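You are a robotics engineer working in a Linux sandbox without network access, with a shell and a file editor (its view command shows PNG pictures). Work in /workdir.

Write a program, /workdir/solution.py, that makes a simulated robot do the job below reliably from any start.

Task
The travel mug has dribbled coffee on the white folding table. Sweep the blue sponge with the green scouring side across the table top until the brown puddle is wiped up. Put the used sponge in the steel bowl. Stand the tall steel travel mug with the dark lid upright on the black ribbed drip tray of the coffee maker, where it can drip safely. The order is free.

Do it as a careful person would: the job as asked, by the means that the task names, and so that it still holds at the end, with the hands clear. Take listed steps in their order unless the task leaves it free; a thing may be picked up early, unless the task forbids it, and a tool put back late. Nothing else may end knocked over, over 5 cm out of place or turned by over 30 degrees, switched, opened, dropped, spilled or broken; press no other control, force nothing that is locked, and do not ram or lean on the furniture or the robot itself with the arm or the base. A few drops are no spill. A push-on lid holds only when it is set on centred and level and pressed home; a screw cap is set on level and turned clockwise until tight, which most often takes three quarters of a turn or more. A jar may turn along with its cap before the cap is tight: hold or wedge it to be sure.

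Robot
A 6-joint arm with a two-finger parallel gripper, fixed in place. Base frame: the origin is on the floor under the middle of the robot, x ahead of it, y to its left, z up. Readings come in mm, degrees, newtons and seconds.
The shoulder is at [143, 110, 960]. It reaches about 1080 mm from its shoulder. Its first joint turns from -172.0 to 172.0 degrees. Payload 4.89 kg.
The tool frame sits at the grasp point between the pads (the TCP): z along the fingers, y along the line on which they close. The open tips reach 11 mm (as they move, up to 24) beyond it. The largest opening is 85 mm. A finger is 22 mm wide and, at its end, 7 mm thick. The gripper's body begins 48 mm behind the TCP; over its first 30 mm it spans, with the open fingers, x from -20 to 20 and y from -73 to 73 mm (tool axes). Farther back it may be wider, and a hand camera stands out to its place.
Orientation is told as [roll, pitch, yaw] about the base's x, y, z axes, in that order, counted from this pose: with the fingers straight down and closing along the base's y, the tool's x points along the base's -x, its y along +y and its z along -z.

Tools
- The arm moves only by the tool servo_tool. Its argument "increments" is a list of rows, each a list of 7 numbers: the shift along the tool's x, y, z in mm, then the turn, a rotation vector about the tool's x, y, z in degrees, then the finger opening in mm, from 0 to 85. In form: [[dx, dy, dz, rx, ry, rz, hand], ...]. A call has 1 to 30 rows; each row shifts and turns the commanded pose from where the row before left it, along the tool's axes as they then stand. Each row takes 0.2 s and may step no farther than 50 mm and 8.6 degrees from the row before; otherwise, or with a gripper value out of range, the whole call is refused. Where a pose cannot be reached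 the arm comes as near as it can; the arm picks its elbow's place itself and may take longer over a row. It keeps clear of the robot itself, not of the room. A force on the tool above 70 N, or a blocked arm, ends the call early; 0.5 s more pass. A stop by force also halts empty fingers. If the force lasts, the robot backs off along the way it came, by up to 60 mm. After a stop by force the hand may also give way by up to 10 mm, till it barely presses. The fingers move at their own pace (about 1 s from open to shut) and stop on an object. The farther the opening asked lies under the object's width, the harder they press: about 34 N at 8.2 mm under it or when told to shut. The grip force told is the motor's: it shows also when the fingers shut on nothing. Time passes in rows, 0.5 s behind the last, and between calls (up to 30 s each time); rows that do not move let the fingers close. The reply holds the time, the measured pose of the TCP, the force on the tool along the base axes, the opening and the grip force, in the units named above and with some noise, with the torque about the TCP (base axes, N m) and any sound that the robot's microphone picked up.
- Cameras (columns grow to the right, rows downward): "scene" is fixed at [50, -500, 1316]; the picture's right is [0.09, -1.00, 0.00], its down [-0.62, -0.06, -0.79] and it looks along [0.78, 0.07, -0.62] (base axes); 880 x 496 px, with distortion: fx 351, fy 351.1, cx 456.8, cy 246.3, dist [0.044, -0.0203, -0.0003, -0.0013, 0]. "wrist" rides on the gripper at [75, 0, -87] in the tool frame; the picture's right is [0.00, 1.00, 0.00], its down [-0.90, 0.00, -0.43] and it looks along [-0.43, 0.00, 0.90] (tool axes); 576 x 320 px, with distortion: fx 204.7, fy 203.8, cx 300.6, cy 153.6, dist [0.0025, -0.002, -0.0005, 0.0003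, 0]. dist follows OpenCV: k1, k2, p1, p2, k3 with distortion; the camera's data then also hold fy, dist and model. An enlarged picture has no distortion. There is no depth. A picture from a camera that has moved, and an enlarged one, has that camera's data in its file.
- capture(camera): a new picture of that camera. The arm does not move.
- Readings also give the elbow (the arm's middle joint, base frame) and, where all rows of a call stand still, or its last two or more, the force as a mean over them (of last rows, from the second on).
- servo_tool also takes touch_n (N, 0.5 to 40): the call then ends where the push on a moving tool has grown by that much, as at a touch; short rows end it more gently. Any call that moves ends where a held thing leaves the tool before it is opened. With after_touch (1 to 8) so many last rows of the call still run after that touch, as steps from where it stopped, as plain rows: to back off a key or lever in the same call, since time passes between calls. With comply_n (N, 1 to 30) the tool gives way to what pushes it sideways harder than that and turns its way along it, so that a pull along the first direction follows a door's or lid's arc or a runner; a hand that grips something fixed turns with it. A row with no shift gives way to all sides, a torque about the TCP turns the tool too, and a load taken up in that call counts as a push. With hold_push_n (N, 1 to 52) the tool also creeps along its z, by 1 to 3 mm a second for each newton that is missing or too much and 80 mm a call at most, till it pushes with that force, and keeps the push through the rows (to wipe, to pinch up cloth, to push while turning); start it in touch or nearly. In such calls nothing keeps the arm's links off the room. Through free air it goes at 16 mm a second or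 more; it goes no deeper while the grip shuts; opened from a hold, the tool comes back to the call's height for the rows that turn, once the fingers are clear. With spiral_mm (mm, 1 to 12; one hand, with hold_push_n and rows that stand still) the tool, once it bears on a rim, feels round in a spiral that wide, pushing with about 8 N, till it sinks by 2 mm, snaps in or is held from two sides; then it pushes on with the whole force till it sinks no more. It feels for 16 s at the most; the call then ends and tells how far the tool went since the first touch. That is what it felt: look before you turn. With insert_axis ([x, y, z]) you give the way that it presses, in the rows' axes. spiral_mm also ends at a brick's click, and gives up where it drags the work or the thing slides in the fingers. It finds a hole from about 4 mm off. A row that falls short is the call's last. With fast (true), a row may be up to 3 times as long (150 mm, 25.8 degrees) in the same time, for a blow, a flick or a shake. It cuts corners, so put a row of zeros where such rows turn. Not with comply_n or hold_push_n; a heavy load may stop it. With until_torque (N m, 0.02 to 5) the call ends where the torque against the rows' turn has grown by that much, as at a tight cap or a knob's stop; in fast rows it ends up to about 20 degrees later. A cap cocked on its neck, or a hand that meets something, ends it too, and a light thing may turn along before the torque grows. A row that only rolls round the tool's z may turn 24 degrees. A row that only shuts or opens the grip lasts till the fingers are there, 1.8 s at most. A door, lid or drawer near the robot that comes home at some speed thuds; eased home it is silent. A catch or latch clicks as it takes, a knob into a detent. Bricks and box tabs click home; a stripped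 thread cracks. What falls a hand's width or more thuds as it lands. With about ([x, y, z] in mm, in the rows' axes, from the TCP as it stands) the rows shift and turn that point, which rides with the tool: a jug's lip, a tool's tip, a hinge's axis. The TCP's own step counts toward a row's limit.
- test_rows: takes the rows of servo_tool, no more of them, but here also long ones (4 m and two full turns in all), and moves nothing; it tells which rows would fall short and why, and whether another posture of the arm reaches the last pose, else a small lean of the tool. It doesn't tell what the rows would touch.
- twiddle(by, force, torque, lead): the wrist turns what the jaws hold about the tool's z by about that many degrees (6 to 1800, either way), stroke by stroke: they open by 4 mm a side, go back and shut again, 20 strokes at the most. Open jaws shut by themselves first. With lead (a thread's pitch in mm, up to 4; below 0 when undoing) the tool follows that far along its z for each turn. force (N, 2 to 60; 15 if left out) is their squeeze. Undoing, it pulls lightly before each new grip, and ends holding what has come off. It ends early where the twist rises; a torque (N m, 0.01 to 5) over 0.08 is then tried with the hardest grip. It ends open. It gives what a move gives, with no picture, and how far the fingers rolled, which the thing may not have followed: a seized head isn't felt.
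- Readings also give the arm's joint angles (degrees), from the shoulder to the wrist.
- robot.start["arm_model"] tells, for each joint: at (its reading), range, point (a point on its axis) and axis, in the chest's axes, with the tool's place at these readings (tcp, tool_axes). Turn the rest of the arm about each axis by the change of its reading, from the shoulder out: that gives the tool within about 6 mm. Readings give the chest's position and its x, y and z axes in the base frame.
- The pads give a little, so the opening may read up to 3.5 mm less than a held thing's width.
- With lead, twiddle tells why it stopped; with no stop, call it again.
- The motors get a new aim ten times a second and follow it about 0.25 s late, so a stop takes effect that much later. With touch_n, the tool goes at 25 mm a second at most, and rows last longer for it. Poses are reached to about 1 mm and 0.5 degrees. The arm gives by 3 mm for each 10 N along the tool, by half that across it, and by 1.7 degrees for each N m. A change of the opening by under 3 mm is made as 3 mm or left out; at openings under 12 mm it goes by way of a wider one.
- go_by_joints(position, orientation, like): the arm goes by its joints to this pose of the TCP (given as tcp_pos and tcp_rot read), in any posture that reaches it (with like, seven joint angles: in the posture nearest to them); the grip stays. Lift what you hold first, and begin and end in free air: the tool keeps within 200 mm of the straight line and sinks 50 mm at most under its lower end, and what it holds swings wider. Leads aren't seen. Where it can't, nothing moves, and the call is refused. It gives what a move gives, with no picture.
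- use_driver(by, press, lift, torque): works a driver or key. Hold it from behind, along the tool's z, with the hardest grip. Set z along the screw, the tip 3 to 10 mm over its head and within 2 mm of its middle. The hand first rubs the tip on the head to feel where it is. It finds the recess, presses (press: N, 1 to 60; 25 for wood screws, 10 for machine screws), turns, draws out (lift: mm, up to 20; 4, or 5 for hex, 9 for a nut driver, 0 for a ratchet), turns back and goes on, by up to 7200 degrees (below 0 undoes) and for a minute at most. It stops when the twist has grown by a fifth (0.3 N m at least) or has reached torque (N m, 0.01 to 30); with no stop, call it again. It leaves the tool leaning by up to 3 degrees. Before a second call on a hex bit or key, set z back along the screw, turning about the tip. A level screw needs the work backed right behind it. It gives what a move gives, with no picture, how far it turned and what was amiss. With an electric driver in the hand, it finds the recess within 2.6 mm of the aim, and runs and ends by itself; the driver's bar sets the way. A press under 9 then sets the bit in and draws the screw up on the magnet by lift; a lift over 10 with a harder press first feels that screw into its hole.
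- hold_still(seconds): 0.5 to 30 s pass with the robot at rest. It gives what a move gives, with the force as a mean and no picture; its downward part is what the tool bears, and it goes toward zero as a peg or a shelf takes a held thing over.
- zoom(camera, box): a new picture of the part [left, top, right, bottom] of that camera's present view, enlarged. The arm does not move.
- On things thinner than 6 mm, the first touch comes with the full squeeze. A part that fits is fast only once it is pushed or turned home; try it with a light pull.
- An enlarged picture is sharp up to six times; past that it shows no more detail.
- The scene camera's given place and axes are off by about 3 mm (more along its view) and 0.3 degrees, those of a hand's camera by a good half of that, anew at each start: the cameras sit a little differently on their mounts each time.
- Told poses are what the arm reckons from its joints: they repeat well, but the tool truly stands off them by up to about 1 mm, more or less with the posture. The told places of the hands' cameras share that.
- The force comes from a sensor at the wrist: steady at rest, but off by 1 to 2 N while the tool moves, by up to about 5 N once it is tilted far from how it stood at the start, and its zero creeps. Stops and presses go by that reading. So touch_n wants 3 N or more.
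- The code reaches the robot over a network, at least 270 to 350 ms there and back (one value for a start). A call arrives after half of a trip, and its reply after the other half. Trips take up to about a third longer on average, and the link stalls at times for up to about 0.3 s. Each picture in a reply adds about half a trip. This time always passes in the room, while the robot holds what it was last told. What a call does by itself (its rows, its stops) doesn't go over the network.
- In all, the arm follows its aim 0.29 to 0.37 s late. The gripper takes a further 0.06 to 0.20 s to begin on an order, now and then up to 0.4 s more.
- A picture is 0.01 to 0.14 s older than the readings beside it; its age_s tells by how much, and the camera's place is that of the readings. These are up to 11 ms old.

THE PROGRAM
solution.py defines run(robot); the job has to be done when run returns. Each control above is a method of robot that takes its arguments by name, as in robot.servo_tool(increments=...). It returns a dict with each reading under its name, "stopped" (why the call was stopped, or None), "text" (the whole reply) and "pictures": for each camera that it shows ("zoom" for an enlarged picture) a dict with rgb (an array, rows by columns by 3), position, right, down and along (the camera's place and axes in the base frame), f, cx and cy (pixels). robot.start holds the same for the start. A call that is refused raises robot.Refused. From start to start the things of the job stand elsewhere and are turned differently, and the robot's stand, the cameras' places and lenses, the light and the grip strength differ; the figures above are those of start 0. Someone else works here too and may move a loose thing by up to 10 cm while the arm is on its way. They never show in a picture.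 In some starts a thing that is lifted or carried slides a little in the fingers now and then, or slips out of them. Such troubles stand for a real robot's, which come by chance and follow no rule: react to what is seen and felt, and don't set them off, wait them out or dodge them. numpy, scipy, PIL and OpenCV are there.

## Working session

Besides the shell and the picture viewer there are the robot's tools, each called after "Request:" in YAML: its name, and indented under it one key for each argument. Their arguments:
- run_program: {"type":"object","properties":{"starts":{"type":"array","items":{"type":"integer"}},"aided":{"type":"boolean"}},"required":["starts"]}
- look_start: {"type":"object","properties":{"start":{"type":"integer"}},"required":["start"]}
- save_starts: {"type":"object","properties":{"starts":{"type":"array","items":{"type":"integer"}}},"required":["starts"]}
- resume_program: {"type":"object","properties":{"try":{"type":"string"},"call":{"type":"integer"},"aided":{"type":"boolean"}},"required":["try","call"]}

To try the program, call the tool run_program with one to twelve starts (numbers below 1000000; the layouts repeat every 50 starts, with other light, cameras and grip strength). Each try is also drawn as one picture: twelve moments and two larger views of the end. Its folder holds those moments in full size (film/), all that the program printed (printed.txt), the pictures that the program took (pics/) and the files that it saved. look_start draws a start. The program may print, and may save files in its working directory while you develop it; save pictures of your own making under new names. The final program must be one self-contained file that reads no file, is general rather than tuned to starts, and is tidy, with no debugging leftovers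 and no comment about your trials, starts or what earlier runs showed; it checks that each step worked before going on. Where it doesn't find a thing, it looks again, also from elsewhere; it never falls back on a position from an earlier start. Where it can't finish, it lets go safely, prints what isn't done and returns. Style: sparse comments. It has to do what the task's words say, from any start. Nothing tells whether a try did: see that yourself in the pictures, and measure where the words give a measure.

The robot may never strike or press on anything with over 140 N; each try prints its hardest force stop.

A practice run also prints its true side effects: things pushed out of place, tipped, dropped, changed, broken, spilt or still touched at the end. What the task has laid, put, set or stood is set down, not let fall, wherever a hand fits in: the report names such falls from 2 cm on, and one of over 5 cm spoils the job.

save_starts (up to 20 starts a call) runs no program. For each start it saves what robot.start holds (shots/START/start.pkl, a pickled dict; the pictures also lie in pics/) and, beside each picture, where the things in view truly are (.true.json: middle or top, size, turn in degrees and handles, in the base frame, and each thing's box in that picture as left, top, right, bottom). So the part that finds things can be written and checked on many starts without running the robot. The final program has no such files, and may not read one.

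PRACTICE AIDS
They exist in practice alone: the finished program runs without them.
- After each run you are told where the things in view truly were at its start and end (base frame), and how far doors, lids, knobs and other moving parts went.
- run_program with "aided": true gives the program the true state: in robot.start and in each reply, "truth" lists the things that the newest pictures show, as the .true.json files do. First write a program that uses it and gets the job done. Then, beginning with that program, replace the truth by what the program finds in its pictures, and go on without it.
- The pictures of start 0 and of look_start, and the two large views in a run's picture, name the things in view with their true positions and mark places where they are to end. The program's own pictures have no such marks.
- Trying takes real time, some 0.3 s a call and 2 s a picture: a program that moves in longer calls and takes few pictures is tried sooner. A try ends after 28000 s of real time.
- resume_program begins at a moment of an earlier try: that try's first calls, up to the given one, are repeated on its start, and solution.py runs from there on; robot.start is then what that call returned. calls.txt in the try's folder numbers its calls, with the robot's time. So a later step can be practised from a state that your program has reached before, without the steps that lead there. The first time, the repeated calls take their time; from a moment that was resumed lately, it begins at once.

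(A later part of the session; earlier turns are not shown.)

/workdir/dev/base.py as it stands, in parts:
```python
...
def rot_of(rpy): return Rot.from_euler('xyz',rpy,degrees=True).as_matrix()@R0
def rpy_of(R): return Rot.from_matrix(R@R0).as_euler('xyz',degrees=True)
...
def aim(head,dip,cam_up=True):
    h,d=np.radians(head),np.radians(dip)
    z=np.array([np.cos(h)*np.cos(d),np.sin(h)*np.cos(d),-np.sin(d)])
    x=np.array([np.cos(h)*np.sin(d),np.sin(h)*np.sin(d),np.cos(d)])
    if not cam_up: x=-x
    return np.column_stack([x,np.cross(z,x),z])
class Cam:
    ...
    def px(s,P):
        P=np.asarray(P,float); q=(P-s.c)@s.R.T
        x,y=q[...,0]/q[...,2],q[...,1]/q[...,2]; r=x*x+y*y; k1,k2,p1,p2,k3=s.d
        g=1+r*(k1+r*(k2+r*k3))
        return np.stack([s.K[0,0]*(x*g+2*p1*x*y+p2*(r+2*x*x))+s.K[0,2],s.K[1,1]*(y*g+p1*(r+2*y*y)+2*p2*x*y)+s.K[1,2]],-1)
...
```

View /tmp/o.png

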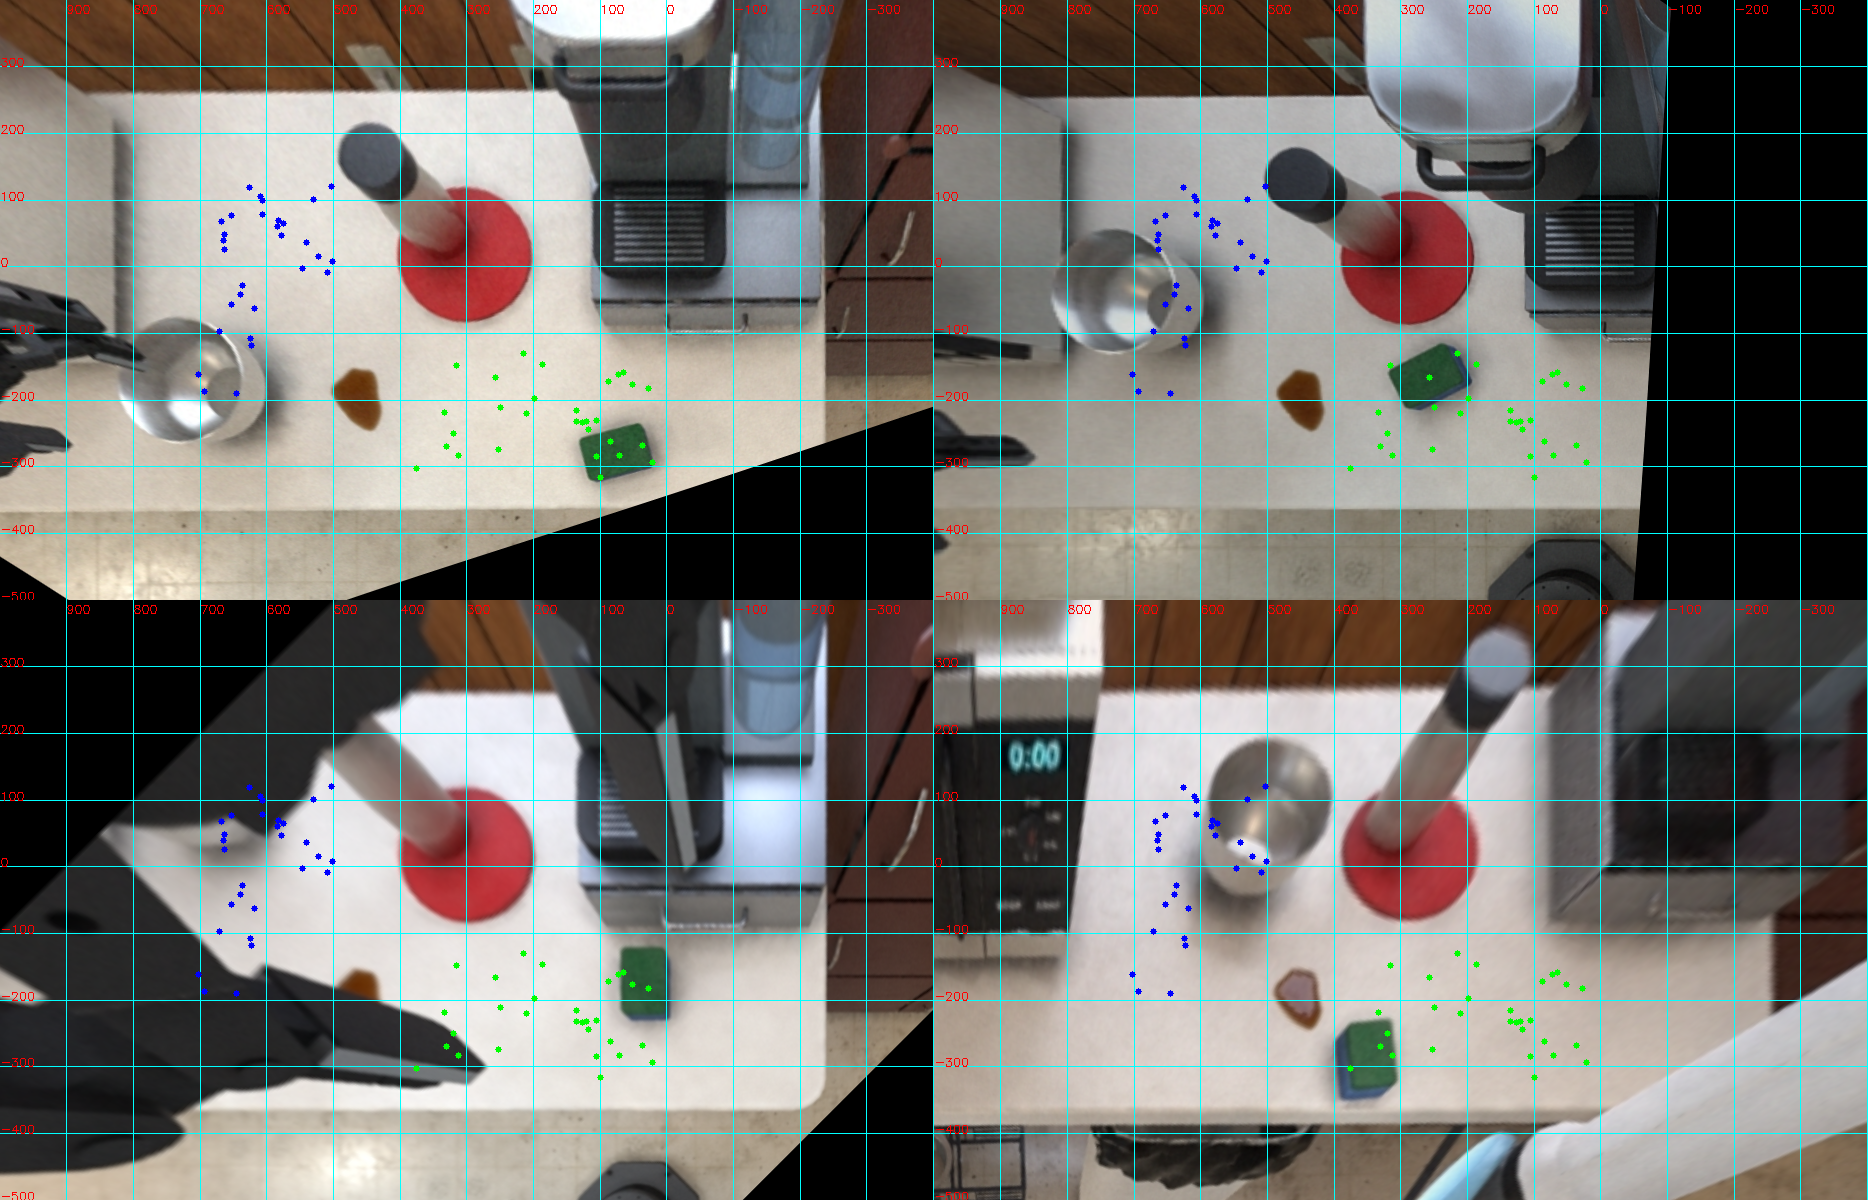

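```bash
cd /workdir/dev; cat > mv.py <<'E'
class H:
    def __init__(s,robot):
        s.robot=robot; s.r=robot.start; s.grip=85.; s.sync()
    def sync(s): s.p=np.array(s.r['tcp_pos']); s.R=rot_of(s.r['tcp_rot'])
    def go(s,p=None,R=None,grip=None,step=40,deg=8,extra=0,**kw):
        p=s.p if p is None else np.array(p,float); R=s.R if R is None else R
        if grip is not None: s.grip=grip
        w=Rot.from_matrix(s.R.T@R).as_rotvec()
        n=int(max(1,np.ceil(np.linalg.norm(p-s.p)/step),np.ceil(np.degrees(np.linalg.norm(w))/deg)))
        rows=[]
        for i in range(n):
            Ri=s.R@Rot.from_rotvec(w*i/n).as_matrix()
            rows.append([*(Ri.T@(p-s.p)/n),*np.degrees(w/n),s.grip])
        rows+=[[0,0,0,0,0,0,s.grip]]*extra
        rows=[[float(x) for x in r] for r in rows]
        for i in range(0,len(rows),30):
            s.r=s.robot.servo_tool(increments=rows[i:i+30],**kw)
            if s.r['stopped']: break
        print('go',np.round(p,1),np.round(rpy_of(R),1),'->',s.r['tcp_pos'],s.r['tcp_rot'],'F',s.r['wrist_force'],'gap',s.r['finger_gap'],s.r['gripper_force'],'t',s.r['time_s'],s.r['stopped'],list(s.r.get('pictures',{})))
        if s.r['stopped']: s.sync()
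        else: s.p,s.R=p,R
        return s.r
def tr(r): return {t['name']:t for t in (r['truth']['things'] if isinstance(r['truth'],dict) else r['truth'])}
E
cat > ex1.py <<'E'
def run(robot):
    h=H(robot); print(robot.start['truth']); T=tr(robot.start)
    o=np.array(T['coffee maker drip tray']['top']); o[2]=0
    W=lambda u,v,z:o+u*U+v*V+z*Z
    r=h.go(W(330,-250,1080),aim(-45,90,False)); print(r['text'])
    r=robot.capture(camera='wrist'); print(r['text'])
    h.go(W(330,-250,1000),aim(-45,60,False)); robot.capture(camera='wrist')
    h.go(W(330,-100,900),aim(-45,30,False)); robot.capture(camera='wrist')
    r=h.go(W(330,-70,830),aim(-45,22,False)); robot.capture(camera='wrist'); robot.capture(camera='scene'); print(r['text'])
    robot.zoom(camera='scene',box=[300,150,700,400])
    h.go(W(330,-100,960),aim(-45,30,False))
    h.go(W(200,-150,980),aim(-90,25,False)); robot.capture(camera='wrist')
    h.go(W(0,-200,960),aim(-45,25,False)); robot.capture(camera='wrist')
    h.go(W(0,-150,925),aim(-45,20,False)); robot.capture(camera='wrist'); robot.capture(camera='scene')
    h.go(W(0,-180,980),aim(-45,50,False)); robot.capture(camera='wrist')
    h.go(W(0,-160,960),aim(-45,75,False)); robot.capture(camera='wrist')
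    h.go(W(200,-200,1050),aim(-45,75,False))
    h.go(W(220,-30,1000),aim(-120,35,False)); robot.capture(camera='wrist')
    h.go(W(330,-250,1080),aim(-45,90,False))
    b=np.array(T['steel bowl']['centre']); b[2]=900
    h.go(b+[0,0,100]); h.go(b); robot.capture(camera='wrist')
    h.go(b+[0,0,100])
E
cat base.py mv.py ex1.py > ../solution.py
```

```text
(no output)
```

Request:
run_program:
  starts: [0]
  aided: true

```text
start 0: the program ran to its end; ended at 41 s after 30 calls; force stops 0; side effects: sponge was laid on the spill, not wiped over it; picture: runs/004_start0/film.png
truly, at the start (base frame, mm): sponge middle [420.0, -434.0, 736.0]; steel bowl middle [751.0, -137.0, 760.0], turned 139.0 degrees; travel mug middle [658.0, -559.0, 806.0], turned 135.0 degrees; coffee maker drip tray top [393.0, -760.0, 820.0], turned -135.0 degrees
truly, at the end (base frame, mm): sponge middle [420.0, -434.0, 736.0]; steel bowl middle [751.0, -137.0, 760.0], turned 139.0 degrees; travel mug middle [658.0, -559.0, 806.0], turned 135.0 degrees; coffee maker drip tray top [393.0, -760.0, 820.0], turned -135.0 degrees; microwave time dial middle [898.0, -37.0, 892.0], turned to 0.0 degrees (shut 0.0, open 270.0); microwave start key middle [883.0, -58.0, 812.0], slid to -0.0 (shut 0.0, open 2.0); microwave stop key middle [920.0, -22.0, 812.0], slid to -0.0 (shut 0.0, open 2.0); cookbook middle [1054.0, -149.0, 1046.0], turned 132.0 degrees; cookbook middle [1061.0, -156.0, 1022.0], turned 136.0 degrees; microwave middle [1173.0, -31.0, 866.0], turned -135.0 degrees; travel mug lid middle [658.0, -559.0, 874.0], turned 135.0 degrees
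truly, parts that move: coffee maker lid turns from 0 (shut) to 80 (open) degrees: -0 at the start, -0 to -0 on the way, -0 at the end; small cup key slides from 0 (shut) to 2 (open) mm: -0 at the start, -0 to -0 on the way, -0 at the end; pod drawer slides from 0 (shut) to 240 (open) mm: 0 at the start, 0 to 0 on the way, 0 at the end; coffee maker power key slides from 0 (shut) to 2 (open) mm: -0 at the start, -0 to -0 on the way, -0 at the end; medium cup key slides from 0 (shut) to 2 (open) mm: -0 at the start, -0 to -0 on the way, -0 at the end; large cup key slides from 0 (shut) to 2 (open) mm: -0 at the start, -0 to -0 on the way, -0 at the end; microwave time dial turns from 0 (shut) to 270 (open) degrees: 0 at the start, 0 to 0 on the way, 0 at the end; microwave start key slides from 0 (shut) to 2 (open) mm: -0 at the start, -0 to -0 on the way, -0 at the end
.0001, 1.0, 0.0001], [0.0, -0.0001, 1.0]]
taken
go [ 449.6 -349.9 1000. ] [  0. -30. -45.] -> [449.4, -350.3, 1000.4] [0.0, -30.2, -45.0] F [0.0, -1.0, 2.0] gap 85.2 0.1 t 4.6 None []
go [ 555.6 -455.9  900. ] [  0. -60. -45.] -> [555.2, -456.7, 900.3] [0.2, -59.8, -45.1] F [0.1, 0.2, 3.4] gap 85.2 0.1 t 7.0 None []
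go [ 576.8 -477.2  830. ] [  0. -68. -45.] -> [576.5, -477.2, 830.0] [0.1, -68.0, -45.0] F [0.1, -0.9, 2.8] gap 85.2 0.1 t 9.1 None []
time_s: 9.1
tcp_pos: [576.5, -477.2, 830.0]
tcp_rot: [0.1, -68.0, -45.0]
wrist_force: [0.1, -0.9, 2.8]
moment: [0.28, 0.26, 0.13]
finger_gap: 85.2
gripper_force: 0.1
joint angles: [-57.9, 53.6, 0.0, 114.7, 235.8, 77.9, -4.9]
elbow: [248.0, -286.0, 1212.0]
joints allow a turn about the tool's z of: [180.0, -170.0]
chest position: [-0.0, -0.0, 960.0]
chest axes: [[1.0, 0.0, 0.0], [0.0, 1.0, 0.0], [0.0, 0.0, 1.0]]
go [ 555.6 -455.9  960. ] [  0. -60. -45.] -> [554.9, -455.5, 960.1] [-0.3, -60.2, -44.6] F [1.4, -1.1, 2.7] gap 85.2 0.0 t 12.4 None []
go [ 428.4 -512.5  980. ] [  0. -65. -90.] -> [428.4, -512.5, 980.3] [0.1, -65.2, -90.0] F [-0.3, -0.9, 3.7] gap 85.2 0.1 t 14.6 None []
go [ 251.6 -618.6  960. ] [  0. -65. -45.] -> [251.3, -618.9, 959.9] [0.5, -65.0, -45.3] F [0.5, -0.6, 2.7] gap 85.2 0.0 t 17.3 None []
go [ 286.9 -653.9  925. ] [ -0. -70. -45.] -> [286.6, -654.1, 924.9] [-0.2, -69.8, -44.8] F [0.5, -0.9, 3.3] gap 85.2 0.0 t 19.2 None []
go [ 265.7 -632.7  980. ] [  0. -40. -45.] -> [265.5, -633.2, 979.9] [0.0, -40.2, -44.7] F [0.0, -1.0, 1.9] gap 85.2 0.0 t 22.0 None []
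go [ 279.9 -646.9  960. ] [  0. -15. -45.] -> [279.9, -646.9, 960.6] [-0.1, -15.1, -44.9] F [0.8, 0.1, 0.8] gap 85.2 0.1 t 24.3 None []
go [ 393.  -477.2 1050. ] [  0. -15. -45.] -> [392.3, -477.0, 1050.0] [-0.3, -15.2, -45.0] F [0.1, -0.4, 1.3] gap 85.2 0.1 t 27.0 None []
go [ 527.4 -583.2 1000. ] [   0.  -55. -120.] -> [527.2, -583.3, 1000.2] [-0.3, -55.1, -119.9] F [-1.1, -0.5, 1.8] gap 85.2 0.0 t 30.2 None []
go [ 449.6 -349.9 1080. ] [  0.   0. -45.] -> [449.1, -349.2, 1080.4] [0.3, -0.2, -45.0] F [0.7, -0.4, 0.0] gap 85.2 0.1 t 34.2 None []
go [ 751. -137. 1000.] [  0.   0. -45.] -> [751.2, -137.0, 1000.6] [0.0, 0.0, -45.1] F [-0.3, 0.9, -0.4] gap 85.2 0.2 t 37.2 None []
go [ 751. -137.  900.] [  0.   0. -45.] -> [751.7, -137.3, 900.2] [0.1, 0.0, -45.1] F [0.8, 0.0, 0.8] gap 85.2 0.0 t 38.8 None []
go [ 751. -137. 1000.] [  0.   0. -45.] -> [751.0, -137.0, 1000.2] [0.1, -0.1, -45.1] F [-0.3, 0.6, 0.3] gap 85.2 0.1 t 40.9 None []
```

```bash
cd /workdir/runs/004_start0; ls . pics film; head -c 3500 printed.txt; cat calls.txt | head -40; python3 - <<'E'
import cv2,glob,numpy as np
fs=sorted(glob.glob('pics/*wrist.png')); ims=[]
for f in fs:
    im=cv2.imread(f); cv2.putText(im,f[5:8],(5,25),0,0.9,(0,0,255),2); ims.append(im)
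while len(ims)%3: ims.append(0*ims[0])
cv2.imwrite('/tmp/a.png',np.vstack([np.hstack(ims[j:j+3]) for j in range(0,len(ims),3)]))
E
```

```text
.:
calls.txt
film
film.png
pics
printed.txt
solution.py

film:
00_0s.png
01_7s.png
02_7s.png
03_10s.png
04_15s.png
05_20s.png
06_20s.png
07_27s.png
08_34s.png
09_41s.png
10_41s.png
11_41s.png

pics:
000_scene.json
000_scene.png
000_wrist.json
000_wrist.png
002_wrist.json
002_wrist.png
004_wrist.json
004_wrist.png
007_wrist.json
007_wrist.png
009_wrist.json
009_wrist.png
010_scene.json
010_scene.png
011_zoom.json
011_zoom.png
014_wrist.json
014_wrist.png
017_wrist.json
017_wrist.png
019_wrist.json
019_wrist.png
020_scene.json
020_scene.png
022_wrist.json
022_wrist.png
024_wrist.json
024_wrist.png
028_wrist.json
028_wrist.png
033_wrist.json
033_wrist.png
[{'name': 'sponge', 'centre': [420.0, -434.0, 736.0], 'corners': [[376.0, -465.0, 723.0], [465.0, -463.0, 737.0], [464.0, -403.0, 723.0], [375.0, -405.0, 723.0]], 'top_z': 752.0}, {'name': 'steel bowl', 'centre': [751.0, -137.0, 760.0], 'size': [170.0, 162.0, 81.0], 'yaw': 139.0, 'tilt': 0, 'foot_top_z': [720.0, 801.0]}, {'name': 'travel mug', 'centre': [658.0, -559.0, 806.0], 'size': [86.0, 84.0, 160.0], 'yaw': 135.0, 'tilt': 0, 'foot_top_z': [726.0, 886.0]}, {'name': 'coffee maker drip tray', 'top': [393.0, -760.0, 820.0], 'size': [70.0, 70.0], 'yaw': -135.0}]
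go [ 449.6 -349.9 1080. ] [  0.   0. -45.] -> [449.4, -350.2, 1079.7] [0.1, -0.2, -44.8] F [0.5, 0.3, 0.3] gap 85.2 0.1 t 2.3 None []
time_s: 2.3
tcp_pos: [449.4, -350.2, 1079.7]
tcp_rot: [0.1, -0.2, -44.8]
wrist_force: [0.5, 0.3, 0.3]
moment: [-0.06, 0.09, 0.0]
finger_gap: 85.2
gripper_force: 0.1
joint angles: [-56.8, 2.5, 0.0, 96.7, 99.4, 89.9, -12.0]
elbow: [76.0, -12.2, 1384.8]
joints allow a turn about the tool's z of: [180.0, -160.0]
chest position: [-0.0, -0.1, 960.0]
chest axes: [[1.0, -0.0001, 0.0], [0.0001, 1.0, 0.0001], [0.0, -0.0001, 1.0]]
taken
go [ 449.6 -349.9 1000. ] [  0. -30. -45.] -> [449.4, -350.3, 1000.4] [0.0, -30.2, -45.0] F [0.0, -1.0, 2.0] gap 85.2 0.1 t 4.6 None []
go [ 555.6 -455.9  900. ] [  0. -60. -45.] -> [555.2, -456.7, 900.3] [0.2, -59.8, -45.1] F [0.1, 0.2, 3.4] gap 85.2 0.1 t 7.0 None []
go [ 576.8 -477.2  830. ] [  0. -68. -45.] -> [576.5, -477.2, 830.0] [0.1, -68.0, -45.0] F [0.1, -0.9, 2.8] gap 85.2 0.1 t 9.1 None []
time_s: 9.1
tcp_pos: [576.5, -477.2, 830.0]
tcp_rot: [0.1, -68.0, -45.0]
wrist_force: [0.1, -0.9, 2.8]
moment: [0.28, 0.26, 0.13]
finger_gap: 85.2
gripper_force: 0.1
joint angles: [-57.9, 53.6, 0.0, 114.7, 235.8, 77.9, -4.9]
elbow: [248.0, -286.0, 1212.0]
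joints allow a turn about the tool's z of: [180.0, -170.0]
chest position: [-0.0, -0.0, 960.0]
chest axes: [[1.0, 0.0, 0.0], [0.0, 1.0, 0.0], [0.0, 0.0, 1.0]]
go [ 555.6 -455.9  960. ] [  0. -60. -45.] -> [554.9, -455.5, 960.1] [-0.3, -60.2, -44.6] F [1.4, -1.1, 2.7] gap 85.2 0.0 t 12.4 None []
go [ 428.4 -512.5  980. ] [  0. -65. -90.] -> [428.4, -512.5, 980.3] [0.1, -65.2, -90.0] F [-0.3, -0.9, 3.7] gap 85.2 0.1 t 14.6 None []
go [ 251.6 -618.6  960. ] [  0. -65. -45.] -> [251.3, -618.9, 959.9] [0.5, -65.0, -45.3] F [0.5, -0.6, 2.7] gap 85.2 0.0 t 17.3 None []
go [ 286.9 -653.9  925. ] [ -0. -70. -45.] -> [286.6, -654.1, 924.9] [-0.2, -69.8, -44.8] F [0.5, -0.9, 3.3] gap 85.2 0.0 t 19.2 None []
go [ 265.7 -632.7  980. ] [  0. -40. -45.] -> [265.5, -633.2, 979.9] [0.0, -40.2, -44.7] F [0.0, -1.0, 1.9] gap 85.2 0.0 t 22.0 None []
go [ 279.9 -646.9  960. ] [  0. -15. -45.] -> [279.9, -646.9, 960.6] [-0.1, -15.1, -44.9] F [0.8, 0.1, 0.8] gap 85.2 0.1 t 24.3 None []
go [ 393.  -477.2 1050. ] [  0. -15. -45.] -> [392.3, -477.0, 1050.0] [-0.3, -15.2, -45.0] F [0.1, -0.4, 1.3] gap 85.2 0.1 t 27.0 None []
go [ 527.4 -583.2 1000. ] [   0.  -55. -120.] -> [527.2, -583.3, 1000.2] [-0.3, -55.1, -119.9] F [-1.1, -0.5, 1.8] gap 85.2 0.0 t 30.2 None []
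go [ 449.6 -349.9 1080. ] [  0.   0. -45.] -> [449.1, -349.2, 1080.4] [0.3, -0.2, -45.0] F [0.7, -0.4, 0.0] gap 85.2 0.1 t 34.2 None []
go [ 751. -137. 1000.] [  0.   0. -45.] -> [751.2, -137.0, 1000.6] [0.0, 0.0, -45.1] F [-0.3, 0.9, -0.4] gap 85.2 0.2 t 37.2 None []
go [ 751. -137.  900.] [  0.   0. -45.] -> [751.7, -137.3, 900.2] [0.1, 0.0, -45.1] F [0.8, 0.0, 0.8] gap 85.2 0.0 t 38.8 None []
go [ 751. -137. 1000.] [  0.   0. -45.] -> [751.1 2.3 s servo_tool
2 2.6 s capture
3 4.6 s servo_tool
4 4.9 s capture
5 7.0 s servo_tool
6 7.4 s capture
7 9.1 s servo_tool
8 9.4 s capture
9 9.9 s capture
10 10.5 s zoom
11 12.4 s servo_tool
12 14.6 s servo_tool
13 15.0 s capture
14 17.3 s servo_tool
15 17.7 s capture
16 19.2 s servo_tool
17 19.6 s capture
18 20.0 s capture
19 22.0 s servo_tool
20 22.4 s capture
21 24.3 s servo_tool
22 24.7 s capture
23 27.0 s servo_tool
24 30.2 s servo_tool
25 30.5 s capture
26 34.2 s servo_tool
27 37.2 s servo_tool
28 38.8 s servo_tool
29 39.1 s capture
30 40.9 s servo_tool
```

View /tmp/a.png

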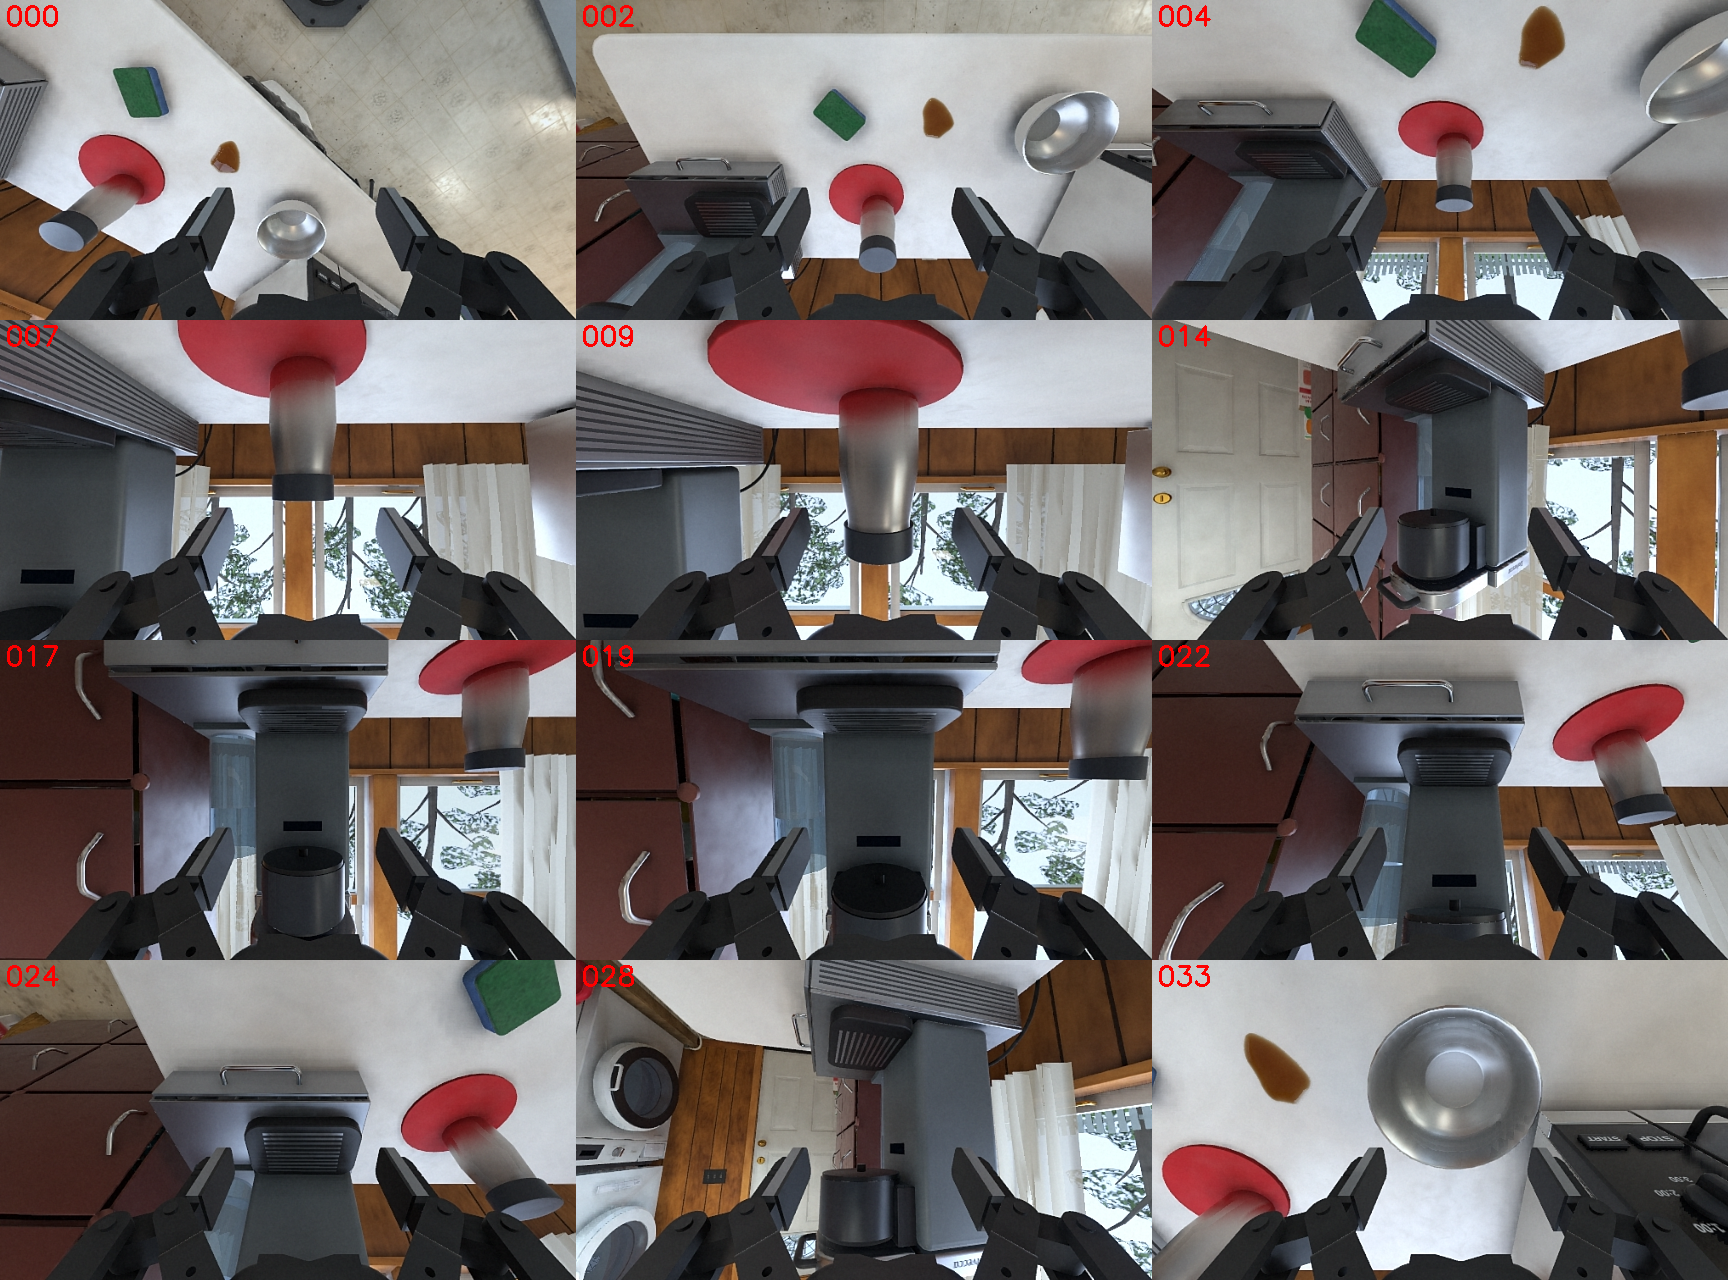

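View /workdir/runs/004_start0/film.png

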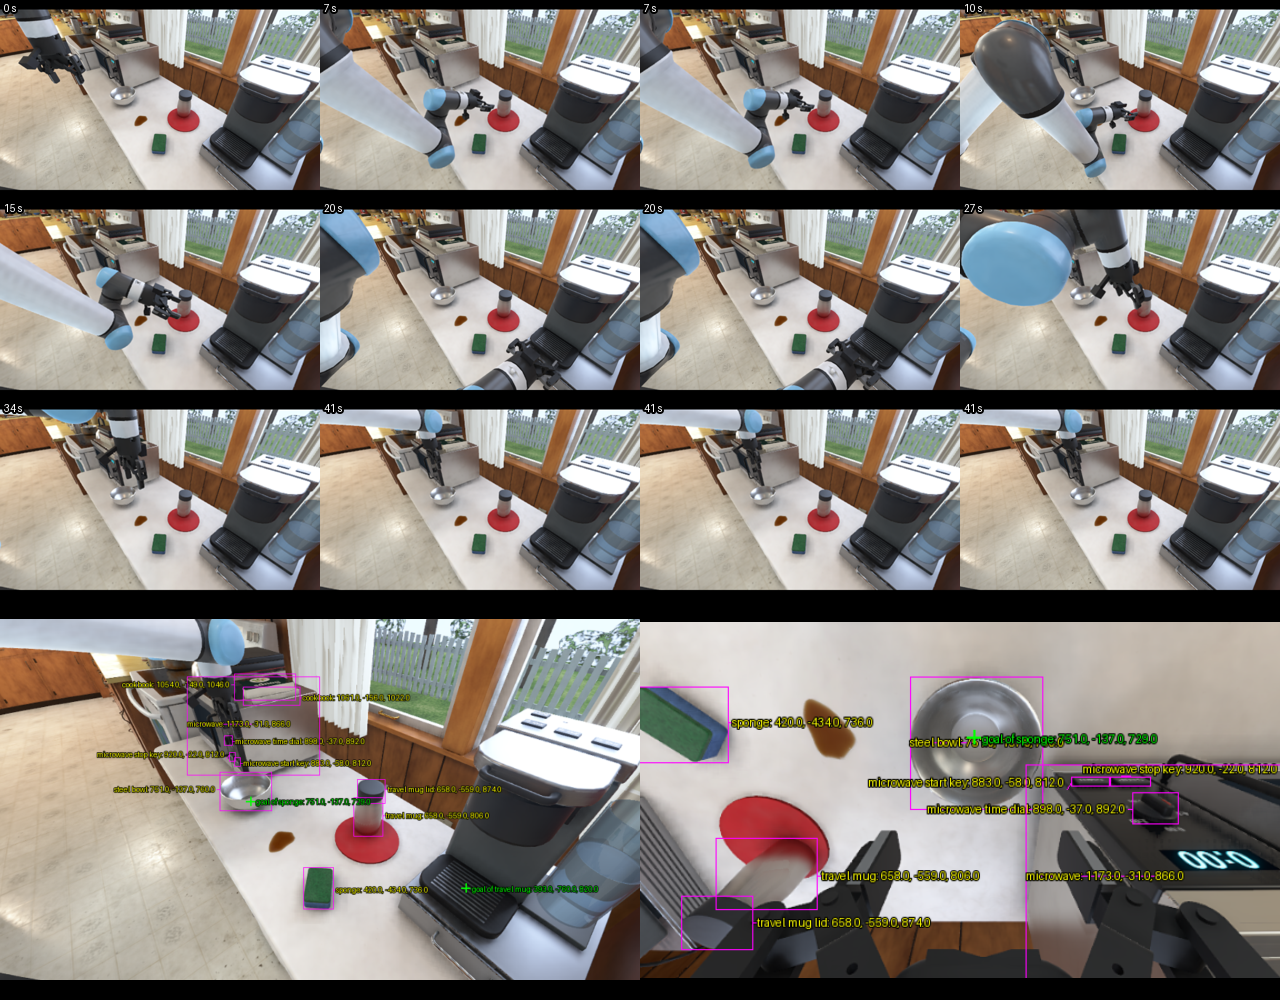

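```bash
cd /workdir/dev; cat > util.py <<'E'
from base import *
import json,glob,pickle
def load(path):
    p=json.load(open(path.replace('.png','.json'))); p['rgb']=cv2.imread(path)[:,:,::-1].copy(); return p
def plane(cam,o,a,b,ar,br,res,grid=20,gam=1.0):
    aa,bb=np.meshgrid(np.arange(ar[0],ar[1],res),np.arange(br[1],br[0],-res))
    m=cam.px(o+aa[...,None]*a+bb[...,None]*b).astype(np.float32)
    im=cv2.remap(cam.rgb[:,:,::-1],m[...,0],m[...,1],cv2.INTER_CUBIC)
    im=(255*(im/255.)**gam).astype(np.uint8); ov=im.copy()
    for x in range(int(np.ceil(ar[0]/grid))*grid,ar[1],grid):
        c=int((x-ar[0])/res); cv2.line(ov,(c,0),(c,9999),(255,255,0),1); cv2.putText(im,str(x),(c-10,12),0,0.35,(0,255,255)); cv2.putText(ov,str(x),(c-10,12),0,0.35,(0,255,255))
    for y in range(int(np.ceil(br[0]/grid))*grid,br[1],grid):
        r=int((br[1]-y)/res); cv2.line(ov,(0,r),(9999,r),(255,255,0),1); cv2.putText(im,str(y),(0,r),0,0.35,(0,255,255)); cv2.putText(ov,str(y),(0,r),0,0.35,(0,255,255))
    return cv2.addWeighted(im,0.7,ov,0.3,0)
def sheet(ims,n,out='/tmp/a.png'):
    h=max(i.shape[0] for i in ims); w=max(i.shape[1] for i in ims)
    ims=[cv2.copyMakeBorder(i,0,h-i.shape[0],0,w-i.shape[1],0) for i in ims]
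    while len(ims)%n: ims.append(0*ims[0])
    cv2.imwrite(out,np.vstack([np.hstack(ims[j:j+n]) for j in range(0,len(ims),n)]))
E
python3 - <<'E'
from util import *
d='/workdir/runs/004_start0/pics/'
C=lambda n:Cam(load(d+n+'.png'))
o=np.array([393,-760,0.]); m=np.array([658,-559,0.]); b=np.array([751,-137,0.])
ims=[plane(C('009_wrist'),m,U,Z,(-100,100),(700,900),0.35),
plane(C('028_wrist'),o,V,Z,(-140,160),(790,1170),0.6,gam=0.6),
plane(C('019_wrist'),o,U,Z,(-140,160),(790,1170),0.6,gam=0.6),
plane(C('024_wrist'),o+820*Z,U,V,(-120,120),(-120,120),0.4,gam=0.6),
plane(C('000_scene'),o+820*Z,-U,V,(-120,120),(-120,120),0.4,gam=0.6),
plane(C('033_wrist'),b+780*Z,U,V,(-120,120),(-120,120),0.4)]
sheet(ims,3)
E
```

```text
(no output)
```

View /tmp/a.png

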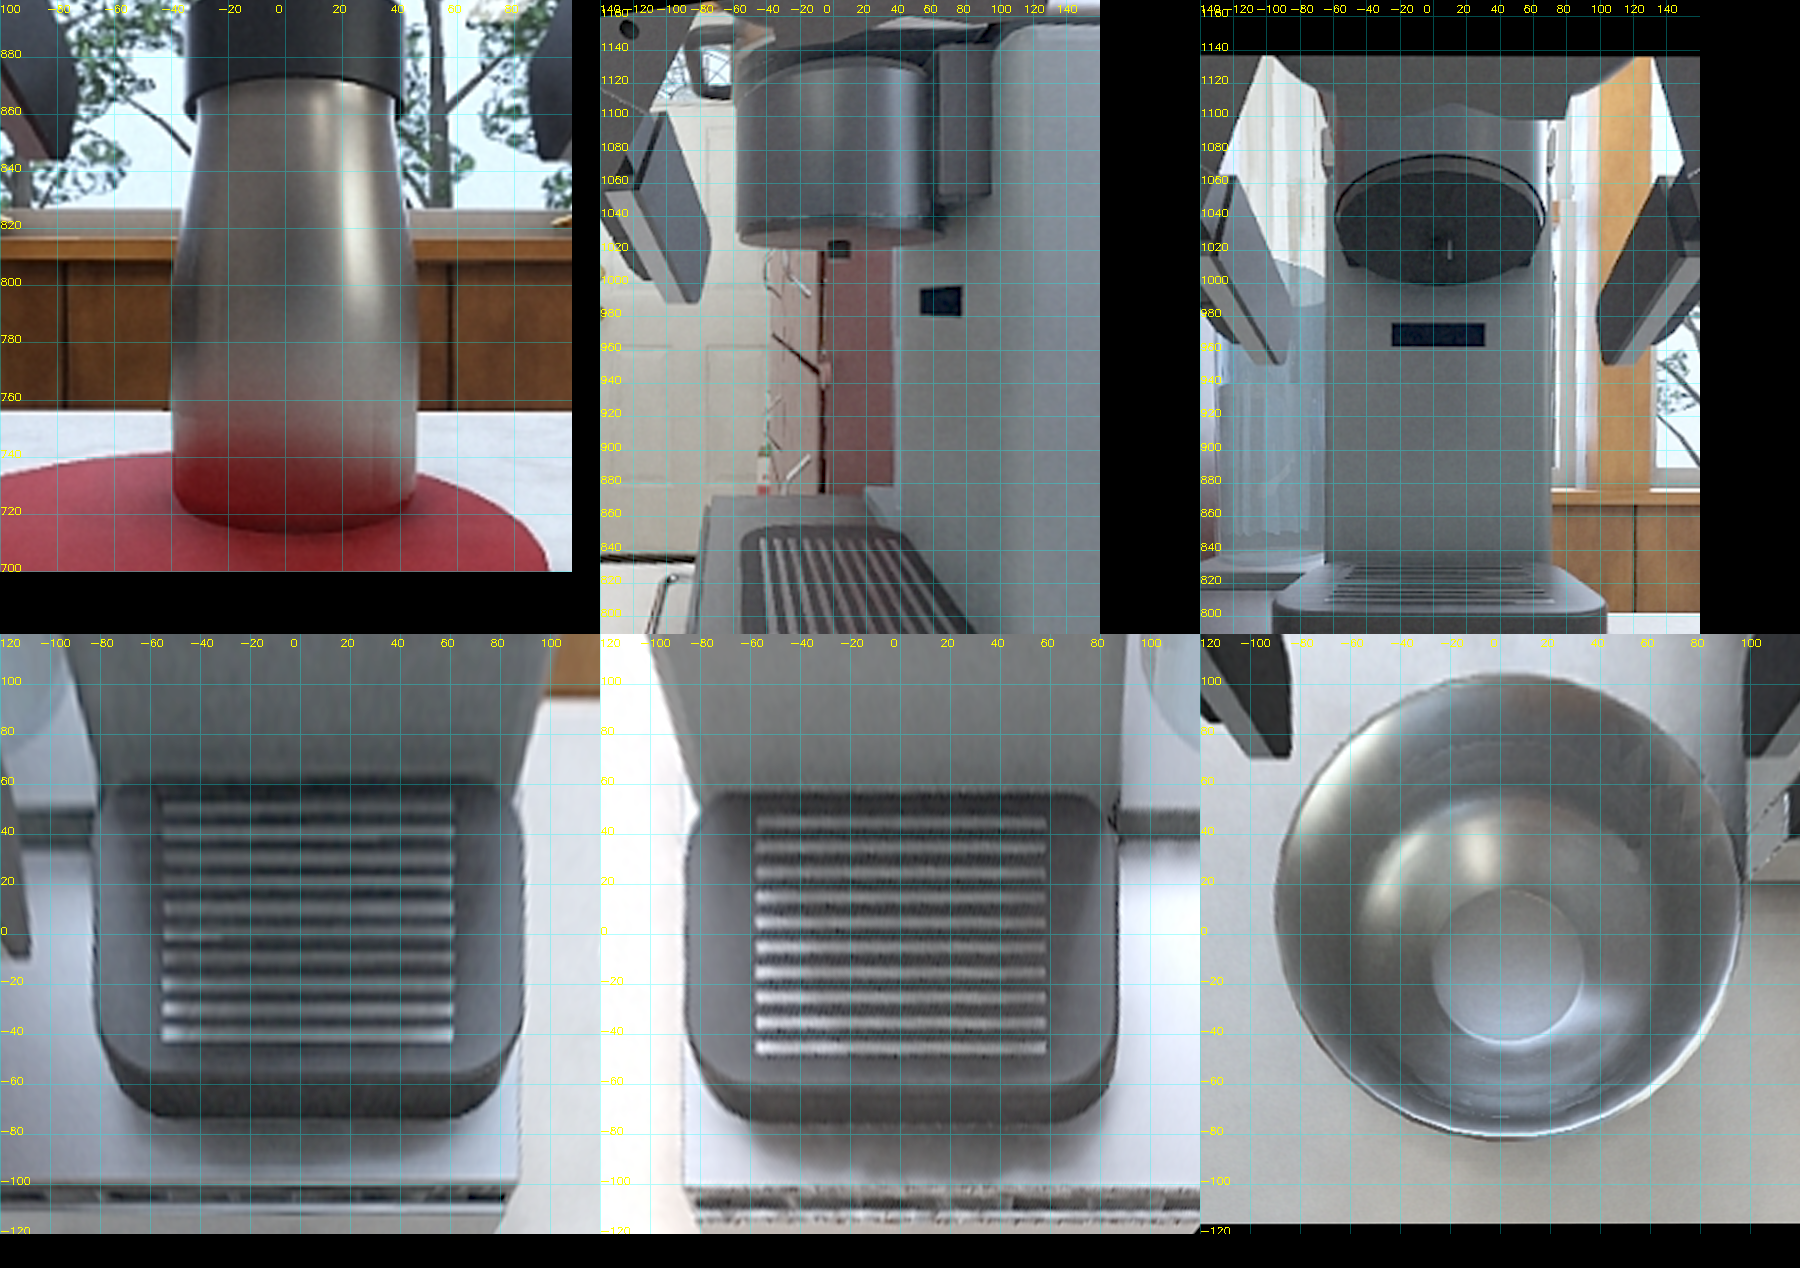

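```bash
cd /workdir/dev; cat > ex2.py <<'E'
def run(robot):
    h=H(robot); T=tr(robot.start)
    def look(cam='wrist'):
        r=robot.capture(camera=cam); T.update(tr(r)); return r
    o=np.array(T['coffee maker drip tray']['top']); o[2]=0
    W=lambda u,v,z:o+u*U+v*V+z*Z
    h.go(W(330,-250,1080),aim(-45,90,False)); look()
    s=T['sponge']; c=np.array(s['corners']); e1,e2=c[1]-c[0],c[2]-c[1]
    e=e1 if np.linalg.norm(e1[:2])>np.linalg.norm(e2[:2]) else e2
    hd=(np.degrees(np.arctan2(e[1],e[0]))+45+90)%180-90-45
    p=np.array(s['centre']); R=aim(hd,90,False)
    h.go([p[0],p[1],830],R); look()
    h.go([p[0],p[1],752],step=15,touch_n=6); look()
    for g in (62,58,54,50,46): h.go(grip=g,extra=2)
    look()
    h.go([p[0],p[1],790],step=15); look(); robot.hold_still(seconds=0.6)
    R=aim(-45,90,False)
    h.go(W(370,-200,790),R); look()
    for z in (756,753,751,749,747): h.go(W(370,-200,z),step=10,extra=3)
    look()
    h.go(W(520,-200,747),step=12); look(); look('scene')
    h.go(W(380,-200,747),step=12); look(); look('scene')
    h.go(W(380,-200,800),step=20); h.go(W(450,-120,850)); look()
    b=np.array(T['steel bowl']['centre']); b[2]=0
    h.go(b+[0,0,870]); look()
    h.go(b+[0,0,790],step=15); h.go(b+[0,0,745],step=5,touch_n=4); look()
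    h.go(grip=68,extra=3); look()
    h.go(b+[0,0,900],step=20,grip=68); look()
    h.go(W(330,-150,1000),aim(-45,90,False),grip=85); look()
    m=np.array(T['travel mug']['centre']); m[2]=0
    h.go(m-150*V+[0,0,900],aim(-45,30,False)); look()
    h.go(m-100*V+[0,0,845],aim(-45,15,False)); look()
    h.go(m-3*V+[0,0,845],step=10,touch_n=5); look(); look('scene')
    h.go(extra=3)
    h.go(grip=60,extra=4); look()
    h.go(m-3*V+[0,0,860],step=5,extra=3); look(); print(T['travel mug'],T.get('travel mug lid'))
    h.go(W(150,-170,860),step=20); look(); print(T['travel mug'])
    h.go(W(150,-170,953),step=20); h.go(W(0,-120,953),step=20); look(); print(T['travel mug'])
    h.go(W(0,-3,953),step=10,extra=3); look(); look('scene'); print(T['travel mug'])
    h.go(W(0,-3,930),step=2,touch_n=4); h.go(extra=3);look(); print(T['travel mug'])
    h.go(grip=85,extra=4); look()
    h.go(h.p-110*V,step=10); look(); look('scene'); print(T['travel mug'])
E
cat base.py mv.py ex2.py > ../solution.py; python3 -c "
import cv2;print(cv2.imread('/workdir/runs/004_start0/pics/011_zoom.png').shape)"; cat ../runs/004_start0/pics/011_zoom.json
```

```text
(497, 880, 3)
{"position": [50.0, -500.0, 1316.0], "right": [0.0899, -0.996, 0.0], "down": [-0.6157, -0.0556, -0.786], "along": [0.7829, 0.0706, -0.6182], "f": 702.6, "cx": 355.2, "cy": 192.0, "age_s": 0.09}
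```

Request:
run_program:
  starts: [0]
  aided: true

```text
start 0: the program ran to its end; ended at 112 s after 71 calls; force stops 0; side effects: none; picture: runs/005_start0/film.png
truly, at the start (base frame, mm): sponge middle [420.0, -434.0, 736.0]; steel bowl middle [751.0, -137.0, 760.0], turned 139.0 degrees; travel mug middle [658.0, -559.0, 806.0], turned 135.0 degrees; coffee maker drip tray top [393.0, -760.0, 820.0], turned -135.0 degrees
truly, at the end (base frame, mm): sponge middle [750.0, -138.0, 755.0]; steel bowl middle [751.0, -137.0, 760.0], turned 139.0 degrees; travel mug middle [394.0, -760.0, 900.0], turned 135.0 degrees; coffee maker drip tray top [393.0, -760.0, 820.0], turned -135.0 degrees; travel mug lid middle [394.0, -760.0, 968.0], turned 135.0 degrees; pod coffee maker middle [398.0, -842.0, 971.0], turned -135.0 degrees; coffee maker lid middle [391.0, -758.0, 1128.0], turned to -0.0 degrees (shut 0.0, open 80.0); coffee pod middle [293.0, -795.0, 750.0], turned -151.0 degrees; coffee pod middle [243.0, -846.0, 750.0], turned -114.0 degrees; pod drawer middle [378.0, -831.0, 735.0], slid to 0.0 (shut 0.0, open 240.0); pod drawer stand middle [407.0, -859.0, 759.0], turned -135.0 degrees; coffee maker water tank middle [378.0, -948.0, 932.0], turned -135.0 degrees; medium cup key middle [464.0, -830.0, 1146.0], slid to -0.0 (shut 0.0, open 2.0); large cup key middle [431.0, -863.0, 1146.0], slid to -0.0 (shut 0.0, open 2.0); small cup key middle [497.0, -797.0, 1146.0], slid to -0.0 (shut 0.0, open 2.0); coffee maker power key middle [542.0, -830.0, 1146.0], slid to -0.0 (shut 0.0, open 2.0)
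truly, parts that move: coffee maker lid turns from 0 (shut) to 80 (open) degrees: -0 at the start, -0 to -0 on the way, -0 at the end; pod drawer slides from 0 (shut) to 240 (open) mm: 0 at the start, 0 to 0 on the way, 0 at the end; microwave start key slides from 0 (shut) to 2 (open) mm: -0 at the start, -0 to -0 on the way, -0 at the end; microwave time dial turns from 0 (shut) to 270 (open) degrees: 0 at the start, 0 to 0 on the way, 0 at the end; microwave stop key slides from 0 (shut) to 2 (open) mm: -0 at the start, -0 to -0 on the way, -0 at the end; microwave door turns from 0 (shut) to 95 (open) degrees: 0 at the start, 0 to 0 on the way, 0 at the end; small cup key slides from 0 (shut) to 2 (open) mm: -0 at the start, -0 to -0 on the way, -0 at the end; coffee maker power key slides from 0 (shut) to 2 (open) mm: -0 at the start, -0 to -0 on the way, -0 at the end
45. ] [  0. -75. -45.] -> [655.5, -556.9, 843.6] [-0.1, -74.9, -44.8] F [0.4, 0.3, 3.5] gap 72.5 33.4 t 81.8 None []
go [ 655.9 -556.9  860. ] [  0. -75. -45.] -> [655.9, -557.6, 858.0] [0.0, -74.9, -45.0] F [0.4, -0.3, 0.8] gap 72.5 34.3 t 84.4 None []
{'name': 'travel mug', 'centre': [658.0, -559.0, 820.0], 'size': [86.0, 84.0, 160.0], 'yaw': 135.0, 'tilt': 0, 'foot_top_z': [740.0, 900.0]} {'name': 'travel mug lid', 'centre': [658.0, -559.0, 888.0], 'size': [77.0, 77.0, 30.0], 'yaw': 135.0, 'tilt': 0, 'foot_top_z': [873.0, 903.0]}
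go [ 378.9 -533.7  860. ] [  0. -75. -45.] -> [379.1, -534.8, 858.5] [-0.1, -74.9, -44.9] F [0.6, -0.5, 0.5] gap 72.5 33.5 t 88.8 None []
{'name': 'travel mug', 'centre': [382.0, -537.0, 821.0], 'size': [86.0, 84.0, 160.0], 'yaw': 135.0, 'tilt': 0, 'foot_top_z': [741.0, 901.0]}
go [ 378.9 -533.7  953. ] [  0. -75. -45.] -> [379.6, -534.2, 952.1] [0.0, -74.9, -45.0] F [1.2, -1.2, 0.7] gap 72.5 34.1 t 91.4 None []
go [ 308.1 -675.1  953. ] [  0. -75. -45.] -> [308.3, -675.7, 951.4] [0.0, -74.9, -45.0] F [0.3, -0.6, 0.8] gap 72.5 34.1 t 94.0 None []
{'name': 'travel mug', 'centre': [311.0, -678.0, 914.0], 'size': [86.0, 84.0, 160.0], 'yaw': 135.0, 'tilt': 0, 'foot_top_z': [834.0, 994.0]}
go [ 390.9 -757.9  953. ] [  0. -75. -45.] -> [391.7, -758.4, 951.5] [0.0, -74.9, -45.0] F [0.3, -0.2, 1.7] gap 72.5 33.6 t 98.5 None []
{'name': 'travel mug', 'centre': [394.0, -760.0, 914.0], 'size': [86.0, 84.0, 160.0], 'yaw': 135.0, 'tilt': 0, 'foot_top_z': [833.0, 994.0]}
go [ 390.9 -757.9  930. ] [  0. -75. -45.] -> [392.3, -758.4, 937.8] [-0.3, -75.0, -44.6] F [1.3, -1.1, 4.0] gap 72.5 33.7 t 102.2 stopped in row 9: the force on the tool changed by as much as was asked; the commanded pose now lies on the row's line, as far along as the tool got []
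go [ 392.3 -758.4  937.8] [ -0.3 -75.  -44.6] -> [392.3, -758.4, 937.8] [-0.3, -74.9, -44.7] F [1.1, -0.6, 3.5] gap 72.5 34.2 t 104.0 None []
{'name': 'travel mug', 'centre': [394.0, -760.0, 900.0], 'size': [86.0, 84.0, 160.0], 'yaw': 135.0, 'tilt': 0, 'foot_top_z': [820.0, 980.0]}
go [ 392.3 -758.4  937.8] [ -0.3 -75.  -44.6] -> [391.0, -758.4, 937.9] [-0.3, -74.9, -44.7] F [0.8, -0.7, 3.2] gap 85.2 0.1 t 106.8 None []
go [ 314.5 -680.6  937.8] [ -0.3 -75.  -44.6] -> [313.2, -680.2, 937.9] [-0.3, -74.9, -44.7] F [0.4, -2.0, 2.8] gap 85.2 0.1 t 110.5 None []
{'name': 'travel mug', 'centre': [394.0, -760.0, 900.0], 'size': [86.0, 84.0, 160.0], 'yaw': 135.0, 'tilt': 0, 'foot_top_z': [820.0, 980.0]}
```

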